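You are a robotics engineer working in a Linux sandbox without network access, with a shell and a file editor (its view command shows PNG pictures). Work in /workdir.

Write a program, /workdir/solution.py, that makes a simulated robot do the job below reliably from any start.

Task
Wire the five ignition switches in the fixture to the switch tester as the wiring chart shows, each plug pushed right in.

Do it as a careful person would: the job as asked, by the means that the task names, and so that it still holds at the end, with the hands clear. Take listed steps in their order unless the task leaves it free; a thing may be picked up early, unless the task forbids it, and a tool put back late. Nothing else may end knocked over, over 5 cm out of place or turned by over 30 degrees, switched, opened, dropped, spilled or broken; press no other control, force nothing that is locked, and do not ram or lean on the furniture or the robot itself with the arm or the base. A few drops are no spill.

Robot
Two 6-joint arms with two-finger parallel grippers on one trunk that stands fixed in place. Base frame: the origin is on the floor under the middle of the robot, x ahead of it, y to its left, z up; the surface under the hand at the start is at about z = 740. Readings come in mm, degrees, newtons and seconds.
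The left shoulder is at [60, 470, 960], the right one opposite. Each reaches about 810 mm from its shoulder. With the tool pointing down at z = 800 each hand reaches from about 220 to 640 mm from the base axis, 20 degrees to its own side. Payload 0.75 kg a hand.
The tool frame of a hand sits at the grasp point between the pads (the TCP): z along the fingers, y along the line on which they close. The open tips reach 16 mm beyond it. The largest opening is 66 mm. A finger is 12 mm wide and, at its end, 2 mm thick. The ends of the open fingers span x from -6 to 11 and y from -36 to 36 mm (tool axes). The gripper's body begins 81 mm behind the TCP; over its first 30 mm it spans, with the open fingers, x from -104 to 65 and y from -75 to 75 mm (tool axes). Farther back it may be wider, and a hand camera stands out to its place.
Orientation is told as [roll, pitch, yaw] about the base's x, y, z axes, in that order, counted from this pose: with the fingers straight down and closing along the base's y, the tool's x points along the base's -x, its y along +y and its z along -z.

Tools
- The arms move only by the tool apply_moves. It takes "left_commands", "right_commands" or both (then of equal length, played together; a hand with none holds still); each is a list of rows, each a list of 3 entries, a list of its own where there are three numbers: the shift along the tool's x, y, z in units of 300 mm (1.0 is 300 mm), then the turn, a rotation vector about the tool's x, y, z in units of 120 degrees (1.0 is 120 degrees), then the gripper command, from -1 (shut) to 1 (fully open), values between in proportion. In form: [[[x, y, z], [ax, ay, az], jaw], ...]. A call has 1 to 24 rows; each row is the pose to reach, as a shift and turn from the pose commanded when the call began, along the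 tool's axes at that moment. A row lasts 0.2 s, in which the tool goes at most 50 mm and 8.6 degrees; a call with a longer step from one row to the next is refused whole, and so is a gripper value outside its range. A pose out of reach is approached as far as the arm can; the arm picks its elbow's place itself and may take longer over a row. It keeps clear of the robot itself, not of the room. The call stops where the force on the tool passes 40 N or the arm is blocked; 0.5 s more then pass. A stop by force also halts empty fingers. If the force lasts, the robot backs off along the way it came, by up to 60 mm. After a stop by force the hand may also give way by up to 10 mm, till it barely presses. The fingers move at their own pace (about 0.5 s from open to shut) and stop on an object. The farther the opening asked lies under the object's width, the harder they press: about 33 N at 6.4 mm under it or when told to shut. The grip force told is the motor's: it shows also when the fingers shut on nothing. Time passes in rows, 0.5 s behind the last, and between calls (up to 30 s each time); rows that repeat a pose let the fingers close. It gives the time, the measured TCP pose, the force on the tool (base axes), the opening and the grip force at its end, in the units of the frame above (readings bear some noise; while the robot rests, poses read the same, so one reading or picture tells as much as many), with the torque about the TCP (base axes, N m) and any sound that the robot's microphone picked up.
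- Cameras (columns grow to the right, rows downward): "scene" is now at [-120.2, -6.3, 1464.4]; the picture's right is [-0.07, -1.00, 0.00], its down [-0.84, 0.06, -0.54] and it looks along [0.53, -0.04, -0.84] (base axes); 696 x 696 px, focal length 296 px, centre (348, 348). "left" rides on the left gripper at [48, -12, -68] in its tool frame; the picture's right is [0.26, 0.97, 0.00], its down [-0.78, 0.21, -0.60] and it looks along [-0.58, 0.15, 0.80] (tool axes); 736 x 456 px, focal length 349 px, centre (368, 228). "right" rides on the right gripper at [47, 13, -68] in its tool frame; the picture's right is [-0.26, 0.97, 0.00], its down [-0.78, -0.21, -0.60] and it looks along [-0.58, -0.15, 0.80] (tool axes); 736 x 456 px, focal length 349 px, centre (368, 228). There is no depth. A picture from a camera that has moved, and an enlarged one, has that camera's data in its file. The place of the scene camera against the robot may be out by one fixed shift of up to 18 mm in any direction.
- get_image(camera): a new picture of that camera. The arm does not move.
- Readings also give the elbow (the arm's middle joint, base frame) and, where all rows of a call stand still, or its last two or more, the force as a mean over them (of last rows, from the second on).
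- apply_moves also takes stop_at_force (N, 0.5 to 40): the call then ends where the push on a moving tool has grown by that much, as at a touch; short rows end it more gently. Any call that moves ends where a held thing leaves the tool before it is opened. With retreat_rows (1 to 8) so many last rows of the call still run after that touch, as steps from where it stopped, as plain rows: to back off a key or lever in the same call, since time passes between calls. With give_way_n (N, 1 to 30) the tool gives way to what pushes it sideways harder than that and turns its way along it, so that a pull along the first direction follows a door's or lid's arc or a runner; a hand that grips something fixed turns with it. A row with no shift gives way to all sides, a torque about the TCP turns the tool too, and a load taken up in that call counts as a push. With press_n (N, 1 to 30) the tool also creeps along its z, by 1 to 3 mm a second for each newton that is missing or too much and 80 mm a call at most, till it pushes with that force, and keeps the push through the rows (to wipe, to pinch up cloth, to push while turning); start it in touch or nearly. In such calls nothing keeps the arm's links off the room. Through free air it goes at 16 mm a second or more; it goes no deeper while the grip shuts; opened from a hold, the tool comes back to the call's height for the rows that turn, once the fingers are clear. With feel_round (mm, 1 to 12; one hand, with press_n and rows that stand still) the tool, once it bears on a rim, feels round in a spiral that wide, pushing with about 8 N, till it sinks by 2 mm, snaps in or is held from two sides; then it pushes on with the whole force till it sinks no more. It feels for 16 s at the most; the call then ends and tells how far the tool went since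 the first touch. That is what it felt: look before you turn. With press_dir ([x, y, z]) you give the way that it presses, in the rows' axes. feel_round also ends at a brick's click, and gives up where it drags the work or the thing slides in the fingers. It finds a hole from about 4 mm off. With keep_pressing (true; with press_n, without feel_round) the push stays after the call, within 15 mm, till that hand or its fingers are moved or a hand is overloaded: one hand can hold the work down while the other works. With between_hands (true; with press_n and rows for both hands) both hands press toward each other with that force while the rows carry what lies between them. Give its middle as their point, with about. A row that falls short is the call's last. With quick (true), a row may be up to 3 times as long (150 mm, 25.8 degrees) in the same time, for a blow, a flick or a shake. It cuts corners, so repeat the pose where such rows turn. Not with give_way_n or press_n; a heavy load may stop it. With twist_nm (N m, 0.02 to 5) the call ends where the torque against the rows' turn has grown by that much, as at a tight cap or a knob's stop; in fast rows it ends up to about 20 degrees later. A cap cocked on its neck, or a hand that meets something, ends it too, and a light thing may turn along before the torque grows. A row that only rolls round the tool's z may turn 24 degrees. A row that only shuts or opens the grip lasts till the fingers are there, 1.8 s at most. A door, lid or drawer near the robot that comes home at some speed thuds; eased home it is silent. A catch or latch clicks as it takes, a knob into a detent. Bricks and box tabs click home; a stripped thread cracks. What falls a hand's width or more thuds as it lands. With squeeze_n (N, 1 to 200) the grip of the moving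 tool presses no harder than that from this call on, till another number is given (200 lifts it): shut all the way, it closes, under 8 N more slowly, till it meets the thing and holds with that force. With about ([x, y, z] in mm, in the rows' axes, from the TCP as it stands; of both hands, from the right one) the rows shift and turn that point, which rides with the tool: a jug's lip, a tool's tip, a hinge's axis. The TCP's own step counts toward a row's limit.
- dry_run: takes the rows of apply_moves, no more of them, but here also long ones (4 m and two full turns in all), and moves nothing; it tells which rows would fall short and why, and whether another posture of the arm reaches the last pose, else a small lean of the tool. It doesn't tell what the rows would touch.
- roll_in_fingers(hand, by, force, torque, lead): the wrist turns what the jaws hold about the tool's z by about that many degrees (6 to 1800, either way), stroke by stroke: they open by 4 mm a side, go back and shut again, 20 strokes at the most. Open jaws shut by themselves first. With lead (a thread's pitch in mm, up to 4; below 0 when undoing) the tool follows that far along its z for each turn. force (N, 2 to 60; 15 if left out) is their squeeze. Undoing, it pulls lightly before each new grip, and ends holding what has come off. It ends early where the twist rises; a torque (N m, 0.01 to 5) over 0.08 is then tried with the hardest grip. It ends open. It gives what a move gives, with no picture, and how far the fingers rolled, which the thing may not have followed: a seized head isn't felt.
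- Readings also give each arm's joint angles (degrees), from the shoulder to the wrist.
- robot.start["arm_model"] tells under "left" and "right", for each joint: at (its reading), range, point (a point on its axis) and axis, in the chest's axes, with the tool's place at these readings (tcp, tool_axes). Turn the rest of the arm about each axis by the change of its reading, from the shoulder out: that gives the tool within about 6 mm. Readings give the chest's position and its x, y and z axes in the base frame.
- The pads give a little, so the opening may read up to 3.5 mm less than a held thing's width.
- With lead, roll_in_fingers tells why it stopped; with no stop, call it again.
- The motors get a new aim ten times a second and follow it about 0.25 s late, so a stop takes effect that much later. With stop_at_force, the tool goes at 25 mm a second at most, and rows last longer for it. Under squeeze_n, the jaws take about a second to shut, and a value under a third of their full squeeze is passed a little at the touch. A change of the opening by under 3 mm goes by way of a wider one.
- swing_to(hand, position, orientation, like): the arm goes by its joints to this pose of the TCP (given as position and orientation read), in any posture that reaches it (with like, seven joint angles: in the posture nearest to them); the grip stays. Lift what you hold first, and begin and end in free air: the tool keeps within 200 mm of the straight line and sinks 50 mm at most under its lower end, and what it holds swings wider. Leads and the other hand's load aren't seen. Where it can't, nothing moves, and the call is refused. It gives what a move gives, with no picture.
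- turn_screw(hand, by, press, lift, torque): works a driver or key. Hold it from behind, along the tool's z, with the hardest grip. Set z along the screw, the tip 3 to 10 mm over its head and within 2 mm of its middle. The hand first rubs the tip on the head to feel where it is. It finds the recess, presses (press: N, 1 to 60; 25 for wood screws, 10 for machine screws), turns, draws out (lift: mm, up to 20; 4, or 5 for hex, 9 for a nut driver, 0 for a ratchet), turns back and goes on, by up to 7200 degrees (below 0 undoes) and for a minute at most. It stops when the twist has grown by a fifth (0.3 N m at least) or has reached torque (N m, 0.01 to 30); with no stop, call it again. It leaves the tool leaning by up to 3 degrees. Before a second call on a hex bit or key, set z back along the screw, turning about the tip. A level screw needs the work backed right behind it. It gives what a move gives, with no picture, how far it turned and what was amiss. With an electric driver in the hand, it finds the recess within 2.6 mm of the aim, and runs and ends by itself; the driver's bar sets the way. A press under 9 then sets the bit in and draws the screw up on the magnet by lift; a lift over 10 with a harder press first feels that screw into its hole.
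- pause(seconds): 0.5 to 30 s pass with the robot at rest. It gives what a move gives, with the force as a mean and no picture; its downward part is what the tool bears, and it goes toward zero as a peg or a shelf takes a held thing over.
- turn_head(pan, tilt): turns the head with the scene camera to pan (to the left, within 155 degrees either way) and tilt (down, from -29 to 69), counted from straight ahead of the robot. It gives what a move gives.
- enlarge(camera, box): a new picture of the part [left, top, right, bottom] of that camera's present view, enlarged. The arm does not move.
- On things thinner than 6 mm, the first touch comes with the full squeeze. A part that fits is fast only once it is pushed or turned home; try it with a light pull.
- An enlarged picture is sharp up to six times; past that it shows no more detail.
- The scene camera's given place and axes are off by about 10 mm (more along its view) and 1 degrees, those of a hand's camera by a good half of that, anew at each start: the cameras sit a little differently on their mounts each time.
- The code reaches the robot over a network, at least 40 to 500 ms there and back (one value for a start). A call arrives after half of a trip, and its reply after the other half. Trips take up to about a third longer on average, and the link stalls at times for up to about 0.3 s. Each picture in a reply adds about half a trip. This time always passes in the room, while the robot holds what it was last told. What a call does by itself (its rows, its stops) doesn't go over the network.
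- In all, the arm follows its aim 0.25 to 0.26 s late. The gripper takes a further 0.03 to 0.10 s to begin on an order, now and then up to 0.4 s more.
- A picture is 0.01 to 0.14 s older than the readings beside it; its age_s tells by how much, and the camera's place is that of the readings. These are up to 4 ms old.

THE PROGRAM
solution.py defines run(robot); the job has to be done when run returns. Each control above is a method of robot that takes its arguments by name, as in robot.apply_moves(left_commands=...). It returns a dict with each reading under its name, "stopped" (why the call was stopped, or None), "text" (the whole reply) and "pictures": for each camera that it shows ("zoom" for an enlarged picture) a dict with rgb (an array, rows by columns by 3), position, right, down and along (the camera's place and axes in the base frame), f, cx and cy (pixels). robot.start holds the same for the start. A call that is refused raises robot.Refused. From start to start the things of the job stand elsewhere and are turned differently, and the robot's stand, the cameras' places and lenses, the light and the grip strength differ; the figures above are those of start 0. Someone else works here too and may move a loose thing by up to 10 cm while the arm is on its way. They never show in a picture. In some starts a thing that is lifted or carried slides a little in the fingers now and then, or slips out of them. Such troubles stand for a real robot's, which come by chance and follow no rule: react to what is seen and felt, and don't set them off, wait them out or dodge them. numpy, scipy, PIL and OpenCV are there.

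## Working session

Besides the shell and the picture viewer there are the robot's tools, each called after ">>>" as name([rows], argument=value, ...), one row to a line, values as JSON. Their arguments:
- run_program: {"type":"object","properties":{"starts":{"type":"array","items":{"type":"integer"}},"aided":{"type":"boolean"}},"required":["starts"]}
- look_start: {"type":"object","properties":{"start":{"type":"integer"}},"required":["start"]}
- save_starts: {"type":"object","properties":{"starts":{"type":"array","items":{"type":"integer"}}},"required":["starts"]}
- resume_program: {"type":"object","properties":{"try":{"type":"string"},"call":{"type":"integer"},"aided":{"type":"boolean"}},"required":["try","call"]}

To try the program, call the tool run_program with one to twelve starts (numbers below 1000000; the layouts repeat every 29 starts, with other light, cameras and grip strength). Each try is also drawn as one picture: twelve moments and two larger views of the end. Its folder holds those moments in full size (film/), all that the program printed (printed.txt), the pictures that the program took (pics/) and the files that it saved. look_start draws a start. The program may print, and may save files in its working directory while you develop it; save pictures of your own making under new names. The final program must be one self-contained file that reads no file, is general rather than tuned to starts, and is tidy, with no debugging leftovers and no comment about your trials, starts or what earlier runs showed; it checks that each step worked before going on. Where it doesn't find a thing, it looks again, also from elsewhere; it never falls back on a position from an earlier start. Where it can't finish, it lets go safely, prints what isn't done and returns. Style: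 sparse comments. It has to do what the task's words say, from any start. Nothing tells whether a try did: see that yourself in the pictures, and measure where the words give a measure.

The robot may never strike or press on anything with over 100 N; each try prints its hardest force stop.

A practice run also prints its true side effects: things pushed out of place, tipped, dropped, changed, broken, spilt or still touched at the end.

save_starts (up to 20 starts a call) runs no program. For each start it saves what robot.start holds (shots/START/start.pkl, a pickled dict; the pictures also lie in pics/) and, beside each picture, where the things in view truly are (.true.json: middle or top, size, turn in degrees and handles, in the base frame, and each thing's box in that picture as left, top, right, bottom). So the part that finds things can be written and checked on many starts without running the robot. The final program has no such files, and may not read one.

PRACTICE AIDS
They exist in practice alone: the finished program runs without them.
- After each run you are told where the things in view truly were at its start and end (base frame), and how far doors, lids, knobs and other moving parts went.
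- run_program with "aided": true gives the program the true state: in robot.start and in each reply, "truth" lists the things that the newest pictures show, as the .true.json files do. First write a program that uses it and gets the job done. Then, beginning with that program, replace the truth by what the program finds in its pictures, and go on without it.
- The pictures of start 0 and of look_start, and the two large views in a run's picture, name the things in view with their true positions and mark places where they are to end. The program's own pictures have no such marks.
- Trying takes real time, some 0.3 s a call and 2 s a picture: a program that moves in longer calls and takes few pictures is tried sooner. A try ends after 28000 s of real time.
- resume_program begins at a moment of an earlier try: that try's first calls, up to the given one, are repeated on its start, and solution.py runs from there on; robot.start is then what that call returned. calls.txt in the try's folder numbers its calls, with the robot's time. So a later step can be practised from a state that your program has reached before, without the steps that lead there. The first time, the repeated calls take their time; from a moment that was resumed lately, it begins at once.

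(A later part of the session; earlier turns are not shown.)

```bash
cd /workdir; ls dev dev/parts runs | head -150; wc -l dev/parts/*
```

```text
dev:
__pycache__
b1.py
b2.py
build.sh
cam.py
ed.py
f1.py
final.py
final_solution.py
g0.py
g1.py
h1.py
h2.py
h3.py
h4.py
h5.py
h6.py
h7.py
h8.py
hk1.pkl
hk1.py
hk2.py
hk3.pkl
hk3.py
hooks.py
k1.py
k2.py
k3.py
k4.py
k5.py
kin.py
main.py
main_old.py
mont.py
ov.py
p1.py
panels.pkl
parts
parts_011
parts_014
parts_016
parts_018
parts_021
plugs.pkl
s1.py
s2.py
s3.py
s4.py
show.py
solution_018.py
sum.sh
t1.py
t2.py
t3.py
t4.py
t5.py
t6.py
t7.py
w1.py
w2.py
wrapper.py

dev/parts:
a_base.py
b_view.py
c_plug.py
d_panel.py
e_arm.py
f_survey.py
g_grasp.py
h_job.py

runs:
003_start0
004_start0
005_start29
006_start11
006_start12
006_start2
007_start0
007_start12
008_start0
008_start12
008_start2
008_start7
009_start0
010_start0
011_start0
011_start1
011_start4
012_start0
012_start1
012_start12
013_start12
014_start0
014_start1
014_start12
015_start11
015_start15
015_start18
015_start2
015_start23
015_start28
015_start3
015_start5
015_start6
015_start7
016_start2
016_start28
016_start3
016_start5
017_start10
017_start13
017_start14
017_start16
017_start17
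017_start21
017_start22
017_start27
017_start8
017_start9
018_start19
018_start20
019_start24
019_start25
019_start26
019_start31
019_start33
019_start36
019_start37
019_start40
019_start43
019_start57
020_start59
021_start124
021_start153
021_start32
021_start39
021_start50
021_start66
021_start79
021_start95
   90 dev/parts/a_base.py
  167 dev/parts/b_view.py
  141 dev/parts/c_plug.py
  240 dev/parts/d_panel.py
  227 dev/parts/e_arm.py
  208 dev/parts/f_survey.py
  274 dev/parts/g_grasp.py
  270 dev/parts/h_job.py
 1617 total
```

```bash
cd /workdir; cat dev/parts/a_base.py dev/parts/b_view.py dev/parts/c_plug.py
```

```text
"""Wires the five switches to the tester as the chart shows, one plug at a time."""
import heapq
import itertools
import sys  #DEBUG

import cv2
import numpy as np
from numpy.linalg import inv, norm
from scipy import ndimage
from scipy.optimize import least_squares, linear_sum_assignment
from scipy.spatial.transform import Rotation

TABLE = 740.0
X, Y, Z = np.eye(3)
DOWN = np.diag([-1.0, 1.0, -1.0])

# Plug frame: origin in the middle of the body, x toward the pin, z up.
BODY = np.array([13.0, 6.4, 6.4])
ROUNDING = 2.0
PIN_TIP = 23.0
LYING = TABLE + BODY[2]

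# Panel frame: origin at the middle socket, x into the box, y to the left, z up.
SOCKET_Z = 780.0
SOCKETS = np.array([[0.0, y, 0.0] for y in (100, 50, 0, -50, -100)])
RING, DISC, DISC_OFFSET = 3.6, 8.97, np.array([0.26, 0.0, 1.9])

# log(red/green) and log(blue/green), relative to the bench top.
COLOURS = {"red": (1.15, 0.03), "yellow": (0.33, -1.3), "green": (-0.7, -0.42),
           "blue": (-0.35, 0.7), "white": (0.13, 0.11)}


class Trouble(Exception):
    """A step did not work out and has to be tried afresh."""


# ---------------------------------------------------------------- geometry

def turn(degrees):
    return cv2.Rodrigues(np.radians(np.array(degrees, float)))[0]


def angles(rotation):
    return Rotation.from_matrix(rotation).as_rotvec(degrees=True)


def pose(point=(0, 0, 0), rotation=np.eye(3)):
    result = np.eye(4)
    result[:3, :3], result[:3, 3] = rotation, point
    return result


def place(frame, points):
    return np.asarray(points, float) @ frame[:3, :3].T + frame[:3, 3]


def shifted(frame, shift):
    return pose(shift) @ frame


def angle_between(first, second):
    return norm(angles(first[:3, :3].T @ second[:3, :3]))


def heading(frame):
    return np.degrees(np.arctan2(frame[1, 0], frame[0, 0]))


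def unit(vectors):
    return vectors / np.maximum(norm(vectors, axis=-1, keepdims=True), 1e-9)


def ramp(value, low, high):
    return np.clip((value - low) / (high - low), 0, 1)


def grid(*axes):
    return np.stack(np.meshgrid(*axes, indexing="ij"), -1).reshape(-1, len(axes)).astype(float)


def in_fingers(points, gap, slack):
    """Tells which points of the tool frame lie in a finger: its tapered end or its round base."""
    x, up = points[..., 0], 16 - points[..., 2]
    side = np.abs(points[..., 1]) - gap / 2
    end = ((up > -slack) & (side < 2.5 + 0.43 * np.clip(up, 0, 48) + slack)
           & (x > -1.4 - 0.36 * up - slack) & (x < 8.3 + 0.2 * up + slack))
    base = (np.hypot(x - 17, np.minimum(up - 62, 0)) < 8 + slack) & (side < 24 + slack)
    return (end | base) & (side > 0.1 * np.clip(up, 0, 50))


# ---------------------------------------------------------------- pictures

def camera_pose(picture):
    axes = np.array([picture[key] for key in ("right", "down", "along")]).T
    return pose(picture["position"], Rotation.from_matrix(axes).as_matrix())


def log_chroma(rgb):
    logs = np.log(cv2.GaussianBlur(rgb, (0, 0), 0.8) + 4)
    return logs[..., [0, 2]] - logs[..., [1]]


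def bench_tint(picture):
    """The colour of the green bench top in a picture, which serves as white balance."""
    view = View(picture, camera_pose(picture), None)
    points = grid(np.arange(240, 640, 4), np.arange(-380, 381, 4), [TABLE])
    columns, rows = view.project(points[view.sees(points)]).astype(int).T
    chroma = log_chroma(view.rgb)[rows, columns][view.rgb[rows, columns, 1] > 70]
    return np.median(chroma[(chroma.sum(1) < -0.12) & (np.abs(chroma).max(1) < 0.3)], 0)


class View:
    """A picture with its camera's pose: in the room, or in the tool frame for a hand camera."""

    def __init__(self, picture, camera, tint, gap=None):
        self.rgb = picture["rgb"].astype(np.float32)
        self.grey = self.rgb.mean(2)
        self.f, self.centre = picture["f"], np.array([picture["cx"], picture["cy"]])
        self.camera, self.tint, self.gap = camera, tint, gap
        self.held = None
        self.maps = {}

    @property
    def eye(self):
        return self.camera[:3, 3]

    def project(self, points):
        local = (np.asarray(points, float) - self.eye) @ self.camera[:3, :3]
        return self.centre + self.f * local[..., :2] / np.maximum(local[..., 2:], 1.0)

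    def on_level(self, pixels, height):
        flat = (np.asarray(pixels, float) - self.centre) / self.f
        rays = np.concatenate([flat, np.ones_like(flat[..., :1])], -1) @ self.camera[:3, :3].T
        return self.eye + rays * (height - self.eye[2]) / rays[..., 2:]

    def scale(self, point):
        """Pixels per mm at a point."""
        return self.f / max((point - self.eye) @ self.camera[:3, 2], 1.0)

    def sees(self, points, slack=1.0):
        pixels = self.project(points)
        seen = np.all((pixels > 3) & (pixels < np.array(self.grey.shape[::-1]) - 3), -1)
        if self.gap is not None:
            rays = points - self.eye
            reach = np.minimum(norm(rays, axis=-1, keepdims=True) - 1.5, 125)
            rays = unit(rays) * reach
            for part in np.linspace(0.15, 1, 44):
                seen &= ~in_fingers(self.eye + rays * part, self.gap, slack)
                if self.held is not None and part > 0.4:
                    seen &= ~in_plug(place(inv(self.held), self.eye + rays * part), slack)
        return seen

    def likeness(self, colour):
        """For each pixel, from 0 to 1, how much it looks like a lead of that colour."""
        if colour not in self.maps:
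            chroma = log_chroma(self.rgb) - self.tint.astype(np.float32)
            wanted = np.array(COLOURS[colour], np.float32)
            if colour == "white":
                like = ramp(norm(chroma - wanted, axis=2), 0.12, 0.05) * ramp(self.grey, 50, 75)
            else:
                along = chroma @ unit(wanted)
                across = np.abs(chroma @ unit(wanted[::-1] * np.float32([1, -1])))
                like = (ramp(along / norm(wanted), 0.3, 0.55) * ramp(across - 0.3 * along, 0.1, 0)
                        * ramp(self.rgb.max(2), 15, 30))
            self.maps[colour] = like.astype(np.float32)
        return self.maps[colour]

    def clutter(self, colour):
        """The same for the coloured leads other than that one."""
        return np.max([self.likeness(other) for other in COLOURS if other not in (colour, "white")], 0)


def sample(image, pixels, order=1):
    where = [pixels[..., 1] - 0.5, pixels[..., 0] - 0.5]
    return ndimage.map_coordinates(image, where, order=order, mode="nearest")


def peaks(response, offsets):
    """The place and the height of each row's peak; a peak at a row's end has no height."""
    rows = np.arange(len(response))
    best = response.argmax(1)
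    inner = np.clip(best, 1, response.shape[1] - 2)
    a, b, c = (response[rows, inner + k] for k in (-1, 0, 1))
    fraction = np.clip(0.5 * (a - c) / np.minimum(a - 2 * b + c, -1e-9), -0.5, 0.5)
    return offsets[inner] + fraction * (offsets[1] - offsets[0]), np.where(best == inner, b, 0.0)


def fit_edges(view, start, prior, spread, measure, widths, pivot=np.zeros(3)):
    """Moves a model till its edges lie on those of the picture.

    measure(pose, width) gives model points, the edge pixels found for them, their normals and
    their tolerances in pixels. Returns the pose and which of the last points agree with it.
    """
    def posed(x):
        return prior @ pose(pivot + x[:3], turn(x[3:])) @ pose(-pivot)

    offset = pose(-pivot) @ inv(prior) @ start @ pose(pivot)
    x = np.r_[offset[:3, 3], angles(offset[:3, :3])]
    stiffness = 1 / np.square(np.asarray(spread, float))
    for width in widths:
        points, pixels, normals, tolerance = measure(posed(x), width)

        def misfit(x):
            return ((view.project(place(posed(x), points)) - pixels) * normals).sum(1) / tolerance

        for _ in range(6):
            error = misfit(x)
            slope = np.array([(misfit(x + step) - error) / 0.01 for step in np.eye(6) * 0.01]).T
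            weighted = slope.T / (1 + (error / max(1.0, 2.5 * width)) ** 2)
            x = x - np.linalg.solve(weighted @ slope + np.diag(stiffness), weighted @ error + stiffness * x)
    return posed(x), points[np.abs(misfit(x)) < 2]


def image_normals(view, points, along, outward):
    """Unit normals, in the picture, of edges that run along given ways through given points."""
    pixels = view.project(points)
    normals = unit(view.project(points + 0.01 * along) - pixels)[:, ::-1] * [1, -1]
    side = ((view.project(points + 0.01 * outward) - pixels) * normals).sum(1)
    return pixels, normals * np.sign(side)[:, None]


def find_fingers(view, gap):
    """Where the open fingers seem to be in the tool frame, or None."""
    points, along, outward = [], [], []
    for side in (-1, 1):
        front, back = np.array([[-1.38, side * (gap / 2 - 0.1), 15.85], [8.34, side * (gap / 2 - 0.1), 15.85]])
        for start, run in ((front, [-10.8, side * 3.0, -30]), (front, back - front),
                           (back + side * 2.47 * Y, [3.6, side * 7.74, -18])):
            for part in np.linspace(0.12, 0.88, 12):
                points.append(start + part * np.array(run))
                along.append(run)
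                outward.append(points[-1] - [3, side * (gap / 2 + 1.5), 6])
    points, along, outward = map(np.array, (points, along, outward))
    bright = cv2.GaussianBlur(view.rgb.max(2), (0, 0), 0.6) + 30

    steps = np.arange(-14, 14.1)
    shifts = grid(steps, steps, steps[::2]) @ view.camera[:3, :3].T
    normals = 3 * image_normals(view, points, along, outward)[1]
    pixels = view.project(points + shifts[:, None])
    soft = np.log(cv2.GaussianBlur(bright, (0, 0), 1.5))
    contrast = np.minimum(sample(soft, pixels + normals, 0) - sample(soft, pixels - normals, 0), 0.6)

    def measure(frame, width):
        pixels, normals = image_normals(view, place(frame, points), along, outward)
        offsets = np.linspace(-1, 1, 49) * (width * 4 + 2)
        profile = sample(bright, pixels[:, None] + offsets[:, None] * normals[:, None])
        step = offsets[1] - offsets[0]
        found, height = peaks(ndimage.gaussian_filter1d(profile, 0.8 / step, order=1, mode="nearest"), offsets)
        good = height / step > 4
        return points[good], (pixels + found[:, None] * normals)[good], normals[good], 0.4

    frame, agree = fit_edges(view, pose(shifts[contrast.mean(1).argmax()]), np.eye(4), [5] * 3 + [0.3] * 3,
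                             measure, (2, 1, 0.4), view.eye)
    both = min((agree[:, 1] > 0).sum(), (agree[:, 1] < 0).sum())
    return frame if both >= 24 else None


# ---------------------------------------------------------------- plugs

CELL = 1.5
CELLS = grid(np.arange(170, 680, CELL), np.arange(-660, 660, CELL), [LYING]).reshape(340, 880, 3)
ABOUT_TURN = pose(rotation=turn(180 * Z))
CORNERS = grid((-1, 1), (-1, 1), (-1, 1)) * (BODY - ROUNDING)


def sleeve_radius(x):
    return np.interp(x, (-23.01, -23, -13), (2.35, 2.65, 3.9))


def in_plug(points, slack):
    x, radial = points[..., 0], norm(points[..., 1:], axis=-1)
    body = norm((np.abs(points) - BODY + ROUNDING).clip(0), axis=-1) < ROUNDING + slack
    return (body | ((x < 0) & (x > -45) & (radial < sleeve_radius(x) + slack))
            | ((x > 0) & (x < PIN_TIP + slack) & (radial < 2.9 + slack)))


def spread_out(count):
    return (np.arange(round(count)) + 0.5) / max(round(count), 1)


def plug_outline(eye, spacing):
    """Points, tangents and outward normals of a plug's coloured outline, seen from eye (plug frame)."""
    ahead = unit(-eye)
    right = unit(np.cross(ahead, [0.3, 0.9, 0.1]))
    rays = CORNERS - eye
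    flat = np.c_[rays @ right, rays @ np.cross(ahead, right)] / (rays @ ahead)[:, None]
    hull = cv2.convexHull(flat.astype(np.float32) * 1000, returnPoints=False).ravel()
    starts, ends = CORNERS[hull], CORNERS[np.roll(hull, 1)]
    normals = unit(np.cross(starts - eye, ends - eye))
    normals *= np.sign((normals * starts).sum(1, keepdims=True))
    points, along, outward = [], [], []
    for a, b, normal, following in zip(starts, ends, normals, np.roll(normals, 1, 0)):
        for part in spread_out(norm(np.cross(b - a, ahead)) / spacing):
            points.append(a + part * (b - a) + ROUNDING * normal)
            along.append(unit(b - a))
            outward.append(normal)
        for part in spread_out(ROUNDING * norm(following - normal) / spacing):
            outward.append(unit(normal + part * (following - normal)))
            points.append(b + ROUNDING * outward[-1])
            along.append(np.cross(outward[-1], ahead))
    for side in (-1, 1):
        normal = side * unit(np.cross(X, eye))
        for x in np.arange(-21.5, -13.5, spacing):
            points.append(x * X + sleeve_radius(x) * normal)
            along.append(unit(X + 0.125 * normal))
            outward.append(normal)
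    points, along, outward = map(np.array, (points, along, outward))
    beside = points + 1.0 * outward
    rays = beside[:, None] + np.arange(-30, 30.0)[:, None] * unit(beside - eye)[:, None]
    rays[..., 0] = np.where(rays[..., 0] > BODY[0] + 1, 99, rays[..., 0])
    free = ~in_plug(rays, 0.0).any(1)
    return points[free], along[free], outward[free]


def search_plug(view, colour, frames, shifts):
    """The best of the given poses and shifts for a plug of that colour, and its score."""
    like = view.likeness(colour)
    covered = np.maximum(like, 0.5 * view.clutter(colour))
    best = (-1.0, frames[0])
    for frame in frames:
        edge, _, outward = plug_outline(place(inv(frame), view.eye), 2.0)
        tail = grid(np.arange(-29, -13, 3), [0], [0])
        inside = place(frame, np.r_[edge - 1.8 * outward, grid((-8, 0, 8), (-3, 3), [0]), tail, tail])
        outside = place(frame, np.r_[edge + 2.0 * outward])
        if view.gap is not None and len(shifts) < 400:
            inside, outside = (p[view.sees(p)] for p in (inside, outside))
        if min(len(inside), len(outside)) < 8:
            continue
        score = (sample(covered, view.project(inside + shifts[:, None]), 0).mean(1)
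                 - sample(like, view.project(outside + shifts[:, None]), 0).mean(1))
        if score.max() > best[0]:
            best = (score.max(), shifted(frame, shifts[score.argmax()]))
    return best


def fit_plug(view, colour, start, prior, spread, widths=(2.0, 1.2, 0.7, 0.4), pivot=np.zeros(3)):
    """The plug's pose from its outline, and how many mm of that outline were found."""
    like, clutter = view.likeness(colour), view.clutter(colour)
    logs = np.log(view.rgb + 25)
    scale = view.scale(start[:3, 3])
    spacing = 0.5

    def measure(frame, width):
        points, along, outward = plug_outline(place(inv(frame), view.eye), spacing)
        seen = view.sees(place(frame, points), 0.8)
        points, along, outward = points[seen], along[seen], outward[seen]
        pixels, normals = image_normals(view, place(frame, points), along @ frame[:3, :3].T, outward @ frame[:3, :3].T)
        offsets = np.arange(-(width * scale + 3), width * scale + 3, 0.5)
        ways = normals[:, None]
        line = pixels[:, None] + offsets[:, None] * ways
        change = norm([ndimage.gaussian_filter1d(sample(logs[..., k], line), 2, order=1, mode="nearest")
                       for k in range(3)], axis=0)
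        # The sides mirror their surroundings, so the colour may begin some way inside their lower edges.
        near = max(2, 0.5 * scale)
        far = np.where((np.abs(along[:, 0]) > 0.999) & (points[:, 2] < 0), max(2, 2.5 * scale), near)
        inside = np.maximum(sample(like, line - near * ways), sample(like, line - far[:, None, None] * ways))
        inside *= 1 - sample(clutter, line - near * ways)
        outside = sample(like, line + max(2.5, 0.6 * scale) * ways)
        found, height = peaks(change * inside * (1 - 0.8 * outside), offsets)
        good = height > 0.008
        return points[good], (pixels + found[:, None] * normals)[good], normals[good], max(0.12 * scale, 0.4)

    frame, agree = fit_edges(view, start, prior, spread, measure, widths, pivot)
    return frame, len(agree) * spacing


def covered(view, colour, plug):
    """The share of a plug's top that is hidden by other leads."""
    pixels = view.project(place(plug, grid(np.arange(-8, 9), np.arange(-3, 4), [BODY[2]])))
    return np.mean(np.max([sample(view.likeness(other), pixels) for other in COLOURS if other != colour], 0) > 0.5)


def cable_at_tail(view, colour, plug):
    """From 0 to 1, how plainly a cable is seen to leave a plug's sleeve."""
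    fan = place(plug, np.arange(-38, -28, 3)[:, None, None] * grid([1], np.linspace(-0.25, 0.25, 13), (0, 0.08, 0.16)))
    like = sample(np.maximum(view.likeness(colour), 0.5 * view.clutter(colour)), view.project(fan))
    return (like * view.sees(fan)).max(1).mean()


def right_way_round(view, colour, plug):
    """A pin can look like a sleeve, so the cable decides which end is which."""
    turned = plug @ ABOUT_TURN
    if cable_at_tail(view, colour, turned) > cable_at_tail(view, colour, plug) + 0.3: note('  FLIP', colour, plug[:3, 3])
    return turned if cable_at_tail(view, colour, turned) > cable_at_tail(view, colour, plug) + 0.3 else plug


def plugs_on_bench(view, colour, like):
    """All that looks like a lying plug in a view of the room, as (score, pose). The map is over CELLS."""
    thick = ndimage.gaussian_filter(like, 3.5)
    blobs = (thick == ndimage.maximum_filter(thick, 11)) & (thick > 0.4) & (ndimage.uniform_filter(like, 31) < 0.6)
    shifts = grid(np.arange(-9, 9.1, 1.5), np.arange(-9, 9.1, 1.5), [0])
    found = []
    for centre in CELLS[blobs][np.argsort(-thick[blobs])[:10]]:
        score, frame = search_plug(view, colour, [pose(centre, turn(a * Z)) for a in range(0, 360, 20)], shifts)
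        frames = [frame @ pose(rotation=turn(a * Z) @ turn(roll * X)) for a in range(-12, 13, 4) for roll in (0, 45)]
        score, frame = search_plug(view, colour, frames, shifts / 4)
        found.append((score, right_way_round(view, colour, pose(frame[:3, 3], turn(heading(frame) * Z)))))
    return found
```

```bash
cd /workdir; cat dev/parts/d_panel.py dev/parts/e_arm.py
```

```text
# ---------------------------------------------------------------- panels and chart

def face_points(left, top, width, height, per_mm):
    """A grid over a panel's face, as seen from the front."""
    rows, columns = np.mgrid[:int(height * per_mm), :int(width * per_mm)] / per_mm
    return np.dstack([np.full_like(rows, DISC_OFFSET[0]), left - columns, top - rows])


def detail(image):
    logs = np.log(image + 20)
    return np.tanh(6 * (cv2.GaussianBlur(logs, (0, 0), 0.8) - cv2.GaussianBlur(logs, (0, 0), 2.5)))


def find_rings(view):
    """Pixels of the thin light rings on dark ground in a view of the room."""
    points = face_points(200, 130, 400, 260, 2) + view.on_level(np.array(view.grey.shape[::-1]) / 2, SOCKET_Z)
    pixels = view.project(points)
    face = np.log(sample(cv2.GaussianBlur(view.grey, (0, 0), 0.5), pixels) + 30)

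    def at(radius, angle):
        shift = np.float32([[1, 0, 2 * radius * np.cos(angle)], [0, 1, 2 * radius * np.sin(angle)]])
        return cv2.warpAffine(face, shift, face.shape[::-1], borderMode=cv2.BORDER_REPLICATE)

    ridges, grounds = [], []
    for angle in np.radians(np.arange(0, 360, 30)):
        grounds.append(np.maximum(at(RING - 1.9, angle), at(RING + 1.9, angle)))
        ridges.append(np.max([at(RING + slack, angle) for slack in (-0.4, 0, 0.4)], 0) - grounds[-1])
    score = np.sort(ridges, 0)[1:7].mean(0)
    hits = (score == ndimage.maximum_filter(score, 21)) & (score > 0.15) & (np.ptp(grounds, axis=0) < 0.45)
    return pixels[hits & view.sees(points)]


def socket_rows(spots):
    """The pose and the length of each row of five evenly spaced spots that faces the robot."""
    rows = []
    for a, b in itertools.permutations(spots, 2):
        if 185 < norm(a - b) < 220 and a[1] - b[1] > 160:
            misses = [norm(spots - (a + (b - a) * k / 4), axis=1).min() for k in (1, 2, 3)]
            frame = pose((a + b) / 2, turn(np.degrees(np.arctan2(b[0] - a[0], a[1] - b[1])) * Z))
            if sorted(misses)[1] < 4 and all(norm(frame[:3, 3] - row[:3, 3]) > 100 for row, _ in rows):
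                rows.append((frame, norm(a - b)))
    return rows


class Panel:
    """The front of the fixture or the tester: five sockets, each under its label."""

    def __init__(self, frame):
        self.origin, self.moved = frame, np.eye(4)
        self.taken = {}  # for each socket with a plug in it, how far that plug is short of home
        around = np.radians(np.arange(0, 360, 10))
        self.spokes = np.c_[0 * around, np.cos(around), np.sin(around)]
        self.label_edges = np.zeros((0, 3)), np.zeros((0, 3))
        self.labels = self.template = self.light = None

    @property
    def frame(self):
        return self.origin @ self.moved

    def seat(self, index, short=0.0, aside=0.0, up=0.0):
        """The pose of a plug that is right in a socket, or that far off it."""
        return self.frame @ pose(SOCKETS[index] + [0.5 - BODY[0] - short, aside, up])

    def learn(self, view, frame):
        """Takes the look of the face and the outlines of its labels from a clear view."""
        face = sample(view.grey, view.project(place(frame, face_points(125, 32, 250, 44, 3))))
        self.template = detail(ndimage.uniform_filter(face, 3)[::3, ::3])
        self.labels, edges, normals = [], [], []
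        for socket in SOCKETS:
            points = face_points(11, 32, 22, 19.5, 5) + socket
            patch = ndimage.gaussian_filter(sample(view.grey, view.project(place(frame, points))), 1.0)
            low, high = np.percentile(patch, (4, 96))
            self.light = np.median(patch) > (low + high) / 2
            ink = (patch > (low + high) / 2) != self.light
            self.labels.append(ink)
            down, right = np.gradient(patch)
            slope = np.hypot(down, right) + 1e-6
            rim = ink & ~ndimage.binary_erosion(ink) & view.sees(place(frame, points), 3.0)
            brighter = np.dstack([0 * slope, -right / slope, -down / slope])
            exact = points + brighter * (((low + high) / 2 - patch) / slope / 5).clip(-0.3, 0.3)[..., None]
            edges.append(exact[rim][::4])
            normals.append(brighter[rim][::4])
        self.label_edges = np.concatenate(edges), np.concatenate(normals)

    def match(self, view, frames, wide, high, blur, clear=None):
        """Slides the learnt face over the picture in each of these poses; returns the pose that matches best."""
        points = face_points(125 + wide, 32 + high, 250 + 2 * wide, 44 + 2 * high, 1)
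        template = self.template.copy()
        for index in self.taken:
            template[20:, 12 + 50 * index:38 + 50 * index] = 0
        grey = cv2.GaussianBlur(view.grey, (0, 0), blur)
        best = (-np.inf, None)
        for frame in frames:
            pixels = (view.project(place(frame, points)) - 0.5).astype(np.float32)
            face = detail(cv2.remap(grey, pixels, None, cv2.INTER_LINEAR, borderMode=cv2.BORDER_REPLICATE))
            if clear is not None:
                face *= cv2.remap(clear, pixels, None, 0)
            _, score, _, (column, row) = cv2.minMaxLoc(cv2.matchTemplate(face, template, cv2.TM_CCORR))
            if score > best[0]:
                best = (score, frame @ pose([0, wide - column, high - row]))
        return best[1]

    def search(self, view, frame, reach):
        """Looks for the face in a hand's view, up to reach from where it is expected."""
        points = place(frame, face_points(125 + reach, 32 + reach, 250 + 2 * reach, 44 + 2 * reach, 0.5))
        points = points[view.sees(points, 2.0)]
        if not len(points):
            return frame
        clear = np.zeros(view.grey.shape, np.float32)
        columns, rows = view.project(points).astype(int).T
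        clear[rows, columns] = 1
        size = int(3 * view.scale(points.mean(0))) + 2
        clear = cv2.erode(cv2.dilate(clear, np.ones((size, size))), np.ones((2 * size, 2 * size)))
        centre = np.average(place(inv(frame), points), 0, norm(points - view.eye, axis=1) ** -2) * Y
        away = place(frame, centre) - view.eye
        depths, rolls, yaws = (np.arange(-count, count + 1) * step for count, step in (
            (int(min(reach / norm(away), 0.3) / 0.03), 0.03), (reach // 18, 2.5), (reach // 40, 6)))
        frames = [shifted(frame, away * depth) @ pose(centre, turn([roll, 0, yaw])) @ pose(-centre)
                  for depth, roll, yaw in itertools.product(depths, rolls, yaws)]
        return self.match(view, frames, reach, reach, 0.1 * size, clear)

    def model(self, labels=True):
        """Points on the free sockets' rings and discs and on the labels, their normals, and which are rings."""
        free = [socket for index, socket in enumerate(SOCKETS) if index not in self.taken]
        rings = [socket + RING * self.spokes for socket in free]
        discs = [socket + DISC_OFFSET + DISC * self.spokes for socket in free]
        edges, normals = self.label_edges if labels else (np.zeros((0, 3)), np.zeros((0, 3)))
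        points = np.concatenate(rings + discs + [edges])
        outward = np.concatenate([self.spokes] * (2 * len(free)) + [normals])
        return points, outward, np.arange(len(points)) < len(free) * len(self.spokes)

    def in_sight(self, view, frame):
        return view.sees(place(frame, self.model()[0]), 1.5).sum()

    def fit(self, view, start, prior, spread, pivot=np.zeros(3), labels=True):
        """The face's pose from rings, discs and labels, and the model points that were found."""
        model, outward, is_ring = self.model(labels)

        def measure(frame, width):
            points, ways = place(frame, model), outward @ frame[:3, :3].T
            pixels, normals = image_normals(view, points, np.cross(frame[:3, 0], ways), ways)
            scale = view.f / norm(points - view.eye, axis=1).mean()
            offsets = np.arange(-(width * scale + 3), width * scale + 3, 0.4)
            profile = sample(view.grey, pixels[:, None] + offsets[:, None] * normals[:, None])
            blur = max(0.8, 0.2 * scale) / 0.4
            step = ndimage.gaussian_filter1d(profile, blur, order=1, mode="nearest") * blur
            ridge = -ndimage.gaussian_filter1d(profile, blur, order=2, mode="nearest", truncate=6) * blur ** 2
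            found, height = peaks(np.where(is_ring[:, None], ridge, step), offsets)
            good = (height > 2.0) & view.sees(points, 1.5)
            return model[good], (pixels + found[:, None] * normals)[good], normals[good], max(0.15 * scale, 0.35)

        return fit_edges(view, start, prior, spread, measure, (2.0, 1.2, 0.6, 0.35), pivot)

    def follow(self, view, reach):
        """Finds the face in a view of the room, in case the box has been pushed. Tells whether it was found."""
        start = self.frame
        if reach:
            frames = [self.frame @ pose(ahead * X, turn(yaw * Z))
                      for ahead in range(-reach, reach + 1, 20) for yaw in np.arange(-32, 32.1, 2)]
            start = self.match(view, frames, reach, 16, 0.5)
            start[:3, 3] = view.on_level(view.project(start[:3, 3]), SOCKET_Z)
        frame, agree = self.fit(view, start, start, [10, 10, 0.01, 0.01, 0.01, 2])
        note('  face', len(agree), len(self.label_edges[0]), (inv(self.origin) @ frame)[:3, 3], round(heading(inv(self.origin) @ frame), 1))
        if len(agree) < 0.7 * len(self.label_edges[0]):
            return False
        self.moved = inv(self.origin) @ frame
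        return True

    def plug_depth(self, view, index, colour):
        """How far a plug of that colour is short of home in a socket; None if it isn't in it."""
        seat, pin = self.seat(index), 17 * X
        frames = [seat @ pose(pin, turn(yaw * Z) @ turn(roll * X)) @ pose(-pin)
                  for yaw in (0, -4, 4, -8, 8) for roll in range(-45, 45, 15)]
        score, start = search_plug(view, colour, frames, np.arange(-10, 1.1)[:, None] * seat[:3, 0])
        if score < 0.55:
            return None
        fits = [fit_plug(view, colour, start, start, [3, 0.2, 0.1, 10, 3, 3], (1.0, 0.6, 0.4), pin)
                for start in [start @ pose(rotation=turn(roll * X)) for roll in (0, -30, 30)]]
        seen, found = max(fits, key=lambda fit: fit[1])
        note(f'  depth {colour} {score:.2f} {found:.0f}', place(inv(seat) @ seen, pin) - pin, Rotation.from_matrix(seat[:3, :3].T @ seen[:3, :3]).as_euler('xyz', degrees=True))
        return (pin - place(inv(seat) @ seen, pin))[0] if found > 25 else None


def glyph_shape(ink):
    rows, columns = np.nonzero(ink)
    ink = ink[rows.min():rows.max() + 1, columns.min():columns.max() + 1].astype(np.float32)
    shape = cv2.GaussianBlur(cv2.resize(ink, (20, 24), interpolation=cv2.INTER_AREA), (0, 0), 1.0).ravel()
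    return unit(shape - shape.mean())


def read_chart(view, fixture, tester):
    """For each colour, its socket on the fixture and on the tester; None if the chart can't be read."""
    bars = {}
    for colour in COLOURS:
        if colour == "white":
            continue
        parts, count = ndimage.label(ndimage.binary_closing(view.likeness(colour) > 0.5, iterations=2))
        for box, index in zip(ndimage.find_objects(parts), range(1, count + 1)):
            pixels = np.argwhere(parts[box] == index)[:, ::-1] + [box[1].start, box[0].start]
            length = np.ptp(pixels[:, 0])
            if length < 100 or not 0.02 < len(pixels) / length ** 2 < 0.1:
                continue
            line = np.polyfit(*pixels.T, 1)
            ends = np.array([[x, np.polyval(line, x)] for x in (pixels[:, 0].min(), pixels[:, 0].max())])
            if view.on_level(ends.mean(0), TABLE)[0] > tester.frame[0, 3] + 90:
                bars[colour] = ends
    if len(bars) < 4:
        return None

    # Straighten the chart: the bars become 200 px long and their rows 32 px apart.
    order = sorted(bars, key=lambda colour: bars[colour][0, 1])
    ends = np.array([bars[colour] for colour in order])
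    gaps = np.diff(ends[:, :, 1].mean(1))
    rows = np.r_[0, np.cumsum(np.round(gaps / gaps.min()))].astype(int).tolist()
    goal = np.array([[[60, 64 + 32 * row], [260, 64 + 32 * row]] for row in rows], float)
    warp = cv2.findHomography(ends.reshape(-1, 2), goal.reshape(-1, 2) * 2)[0]
    chart = cv2.warpPerspective(view.grey, warp, (640, 480), borderMode=cv2.BORDER_REPLICATE)
    ink = chart < 0.6 * ndimage.maximum_filter(ndimage.uniform_filter(chart, 5), 41)
    parts, count = ndimage.label(ink)
    glyphs = [{}, {}]
    for box, index in zip(ndimage.find_objects(parts), range(1, count + 1)):
        height, width = (side.stop - side.start for side in box)
        y, x = ((side.stop + side.start) / 4 for side in box)
        if 36 < height < 64 and 12 < width < 70 and (12 < x < 55 or 265 < x < 308):
            glyphs[int(x > 160)][int(round((y - 60) / 32))] = glyph_shape(parts[box] == index)
    lines = sorted(glyphs[0].keys() & glyphs[1].keys())
    spare = [row for row in lines if row not in rows]
    if len(lines) != 5 or len(spare) != 1:
        return None

    sockets = []
    for column, panel in zip(glyphs, (fixture, tester)):
        match = np.array([[column[row] @ glyph_shape(label) for label in panel.labels] for row in rows + spare])
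        chosen = linear_sum_assignment(-match)[1]
        if match[range(5), chosen].min() < 0.5:
            return None
        sockets.append(chosen.tolist())
    return dict(zip(order + ["white"], zip(*sockets)))


# ---------------------------------------------------------------- arms

JOINTS = [0, 1, 3, 4, 5, 6]
# A joint moves only once its command is this many degrees past the middle of its dead band.
FRICTION = np.array([0.28, 0.78, 0.3, 0.2, 0.2, 0.28])
SAG = np.array([0.0, -0.3, 0.0, 0.0, 0.0, 0.0])
STIFFNESS = np.array([1.5, 6.5, 5.5, 0.7, 1.3, 0.3])  # N m for each degree
OPEN = 66.0
TILT = 27.0


def tool_rotation(yaw=0.0, tilt=TILT, lean=0.0):
    """Fingers down, tilted toward the heading yaw, and leant about that heading."""
    return turn(yaw * Z) @ turn(lean * X) @ turn(-tilt * Y) @ DOWN


class Arm:
    """One arm. Its poses are true ones: the readings plus a bias for each joint and a local offset."""

    def __init__(self, robot, side):
        self.robot, self.side = robot, side
        self.sign = 1 if side == "left" else -1
        start, model = robot.start, robot.start["arm_model"][side]
        chest = pose(start["chest position"], Rotation.from_matrix(np.array(start["chest axes"]).T).as_matrix())
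        self.zero, self.range = np.array(model["at"])[JOINTS], np.array(model["range"])[JOINTS]
        self.axes = unit(np.array(model["axis"])[JOINTS]) @ chest[:3, :3].T
        self.pivots = place(chest, np.array(model["point"])[JOINTS])
        self.rest = chest @ pose(model["tcp"], Rotation.from_matrix(np.array(model["tool_axes"]).T).as_matrix())
        self.bias, self.offset = np.zeros(6), np.zeros(3)
        self.opening = OPEN
        self.sounds, self.parked = [], False
        self.best_aim = np.array([0.0, 0.5])  # aside and up from where a socket is seen
        self.take_readings(start)
        self.aim = self.joints.copy()
        picture = start["pictures"][side]
        self.mount = inv(self.reading) @ camera_pose(picture)
        self.tint = bench_tint(picture)

    def forward(self, joints):
        """The tool's pose, and the Jacobian (mm and degrees for each degree)."""
        frame, axes, pivots = np.eye(4), [], []
        for axis, pivot, angle in zip(self.axes, self.pivots, joints - self.zero):
            axes.append(frame[:3, :3] @ axis)
            pivots.append(place(frame, pivot))
            rotation = turn(axis * angle)
            frame = frame @ pose(pivot - rotation @ pivot, rotation)
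        frame = frame @ self.rest
        return frame, np.r_[np.radians(np.cross(axes, frame[:3, 3] - np.array(pivots))).T, np.array(axes).T]

    def inverse(self, goal, joints):
        """Joint angles near the given ones for a pose; None where there are none."""
        weight = np.array([1, 1, 1, 3.0, 3, 3])
        for _ in range(40):
            frame, jacobian = self.forward(joints)
            error = np.r_[goal[:3, 3] - frame[:3, 3], angles(goal[:3, :3] @ frame[:3, :3].T)] * weight
            if norm(error) < 0.01:
                return joints
            jacobian = jacobian * weight[:, None]
            step = np.linalg.solve(jacobian.T @ jacobian + 1e-3 * np.eye(6), jacobian.T @ error)
            joints = joints + step * min(1.0, 20 / np.abs(step).max())
        return None

    def solve(self, goal):
        """Joint angles for a true pose, with the elbow up and the wrist bent down; None if out of reach."""
        goal = shifted(goal, -self.offset)
        reach = goal[:3, 3] - 200 * goal[:3, 2] - self.pivots[1]
        waist = -self.sign * np.degrees(np.arctan2(reach[1], reach[0]))
        seed = np.array([waist, 30, 90, 0, 60, 0.0])
        seed[5] = -angles(self.forward(seed)[0][:3, :3].T @ goal[:3, :3]) @ self.rest[:3, :3].T @ -self.axes[5]
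        joints = self.inverse(goal, seed)
        if joints is None:
            return None
        joints = (joints - self.bias + 140) % 360 - 140
        return joints if joints[4] > 0 else None

    def room_to_spare(self, goal):
        """Degrees between a pose and a joint limit, a straight wrist or elbow, or a roll that would wind up a lead."""
        joints = self.solve(goal)
        if joints is None:
            return -99.0
        return min(*(joints - self.range[:, 0]), *(self.range[:, 1] - joints), joints[2] - 20, joints[4] - 14, joints[5] + 100)

    @property
    def tool(self):
        return shifted(self.forward(self.joints + self.bias)[0], self.offset)

    def locate(self, seen, known):
        """Takes note that a point seen in the tool frame lies at a known place."""
        self.offset = self.offset + known - place(self.tool, seen)

    def take_readings(self, reply):
        side = self.side
        rotation = Rotation.from_euler("xyz", reply[side + "_orientation"], degrees=True).as_matrix() @ DOWN
        self.reading = pose(reply[side + "_position"], rotation)
        rounded = np.array(reply[side + "_joint angles"])[JOINTS]
        exact = self.inverse(self.reading, rounded)
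        self.joints = rounded if exact is None else exact
        self.gap = reply[side + "_finger_gap"]
        self.force = np.array(reply[side + "_contact_force"])
        self.sounds += [line for line in reply["text"].splitlines() if line.startswith("heard")]

    def heard(self, sound):
        return any(sound in line for line in self.sounds)

    def rows(self, aims):
        back = inv(self.forward(self.aim)[0])
        steps = [back @ self.forward(aim)[0] for aim in aims]
        jaw = float(np.clip(2 * self.opening / OPEN - 1, -1, 1))
        return {self.side + "_commands": [[(step[:3, 3] / 300).tolist(), (angles(step[:3, :3]) / 120).tolist(), jaw]
                                          for step in steps]}

    def reaches(self, *goals):
        """Asks whether poses, given with a little to spare, are within reach and clear of the robot itself."""
        aims = [self.solve(shifted(goal, [-9, 0, -10])) for goal in goals]
        if any(aim is None for aim in aims):
            return False
        text = self.robot.dry_run(**self.rows(aims))["text"]
        if 'short' in text: note('  dry', text[:130])
        return "fall short" not in text

    def play(self, aims, opening=None):
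        """Commands a series of joint aims. Opening is in mm; 0 grips."""
        self.opening = self.opening if opening is None else opening
        self.parked = False
        aims = np.clip(aims, self.range[:, 0] + 1, self.range[:, 1] - 1)
        frames = [self.forward(aim)[0] for aim in [self.aim, *aims]]
        steps = [inv(a) @ b for a, b in zip(frames, frames[1:])]
        counts = [int(max(norm(step[:3, 3]) / 47, norm(angles(step[:3, :3])) / 8.2)) + 1 for step in steps]
        aims = [a + (b - a) * (k + 1) / count for a, b, count in zip([self.aim, *aims], aims, counts)
                for k in range(count)]
        for first in range(0, len(aims), 24):
            part = aims[first:first + 24]
            try:
                reply = self.robot.apply_moves(**self.rows(part))
            except self.robot.Refused as refusal:
                raise Trouble(f"a move of the {self.side} arm was refused: {refusal}")
            self.take_readings(reply)
            self.aim = part[-1]
            if reply["stopped"] or "out of reach" in reply["text"]:
                self.aim = self.joints.copy()
                raise Trouble(f"the {self.side} arm was stopped: {reply['stopped'] or 'out of reach'}")

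    def path(self, start, goal, pace):
        """Joint angles that take the TCP straight from one set of them to another."""
        first, last = self.forward(start)[0], self.forward(goal)[0]
        count = int(np.ceil(max(norm(last[:3, 3] - first[:3, 3]) / pace, 0.01,
                                angle_between(first, last) / 7.5, abs(goal[5] - start[5]) / 9)))
        path = []
        for part in np.arange(1, count + 1) / count:
            blend = start + part * (goal - start)
            wanted = pose(first[:3, 3] + part * (last[:3, 3] - first[:3, 3]), self.forward(blend)[0][:3, :3])
            joints = self.inverse(wanted, blend)
            path.append(blend if joints is None or np.abs(joints - blend).max() > 25 else joints)
        return path

    def move(self, *goals, opening=None, pace=35.0, hold=1, free=True):
        """Goes through poses, leading each joint by what its friction will hold back.

        Where the move ends in free air, the joints' lag also shows how the command has drifted.
        """
        path = [self.joints]
        for goal in goals:
            joints = self.solve(goal)
            if joints is None:
                raise Trouble(f"the {self.side} arm can't reach that far")
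            path += self.path(path[-1], joints, pace)
        at, lead, aims = self.joints, self.aim - self.joints - SAG, []
        for joints in path[1:]:
            goes = np.abs(joints - at) > 0.07
            lead = np.where(goes, np.sign(joints - at) * FRICTION, lead)
            at = np.where(goes, joints, at)
            aims.append(joints + SAG + lead)
        self.play(aims + aims[-1:] * hold, opening)
        if free:
            lag = self.aim - self.joints - SAG
            slid = np.ptp(path, axis=0) > 0.4
            self.aim = self.aim + 0.5 * (np.where(slid, lead, lag.clip(-FRICTION, FRICTION)) - lag)

    def press(self, goal, force):
        """Bears with a force on what is at a pose, by winding each soft joint up for its share."""
        joints = self.solve(goal)
        if joints is None:
            raise Trouble(f"the {self.side} arm can't reach that far")
        jacobian = self.forward(joints)[1]
        lead = np.sign(np.linalg.solve(jacobian, np.r_[force, 0, 0, 0])) * FRICTION
        aim = joints + SAG + lead + np.degrees(force @ jacobian[:3]) / 1000 / STIFFNESS
        self.play([self.aim + part * (aim - self.aim) for part in (0.33, 0.67, 1, 1)])

    def relax(self):
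        """Takes the push off whatever the hand bears on."""
        aim = self.joints + SAG + 0.5 * (self.aim - self.joints - SAG).clip(-FRICTION, FRICTION)
        self.play([(self.aim + aim) / 2, aim, aim])

    def set_opening(self, opening):
        self.play([self.aim] * 3, opening)

    def look(self, around=None, half_height=0):
        """A picture from the hand; enlarged round a point of the tool frame if one is given."""
        if around is None:
            picture = self.robot.get_image(camera=self.side)["pictures"][self.side]
        else:
            whole = self.robot.start["pictures"][self.side]
            size = np.array(whole["rgb"].shape[1::-1])
            local = place(inv(self.mount), around)
            half = size / size[1] * half_height
            middle = np.clip([whole["cx"], whole["cy"]] + whole["f"] * local[:2] / local[2], half, size - half)
            box = np.r_[middle - half, middle + half].round().astype(int).tolist()
            picture = self.robot.enlarge(camera=self.side, box=box)["pictures"]["zoom"]
        return View(picture, self.mount, self.tint, self.gap)

    def calibrate(self):
        """Finds how the camera sits on its mount from where the open fingers show, and parks the arm."""
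        fingers = find_fingers(View(self.robot.start["pictures"][self.side], self.mount, self.tint), OPEN)
        for x, y in ((300, 150), (300, 300), (360, 220)):
            if fingers is None:
                self.move(pose([x, y * self.sign, 900], tool_rotation(0, -10)), opening=OPEN)
                fingers = find_fingers(self.look(), OPEN)
        if fingers is None:
            raise Trouble(f"the {self.side} camera does not show the fingers")
        self.mount = inv(fingers) @ self.mount
        self.park()

    def park(self):
        self.move(pose([325, 430 * self.sign, 1000], tool_rotation(0, 10)), pace=45, hold=0)
        self.parked = True
```

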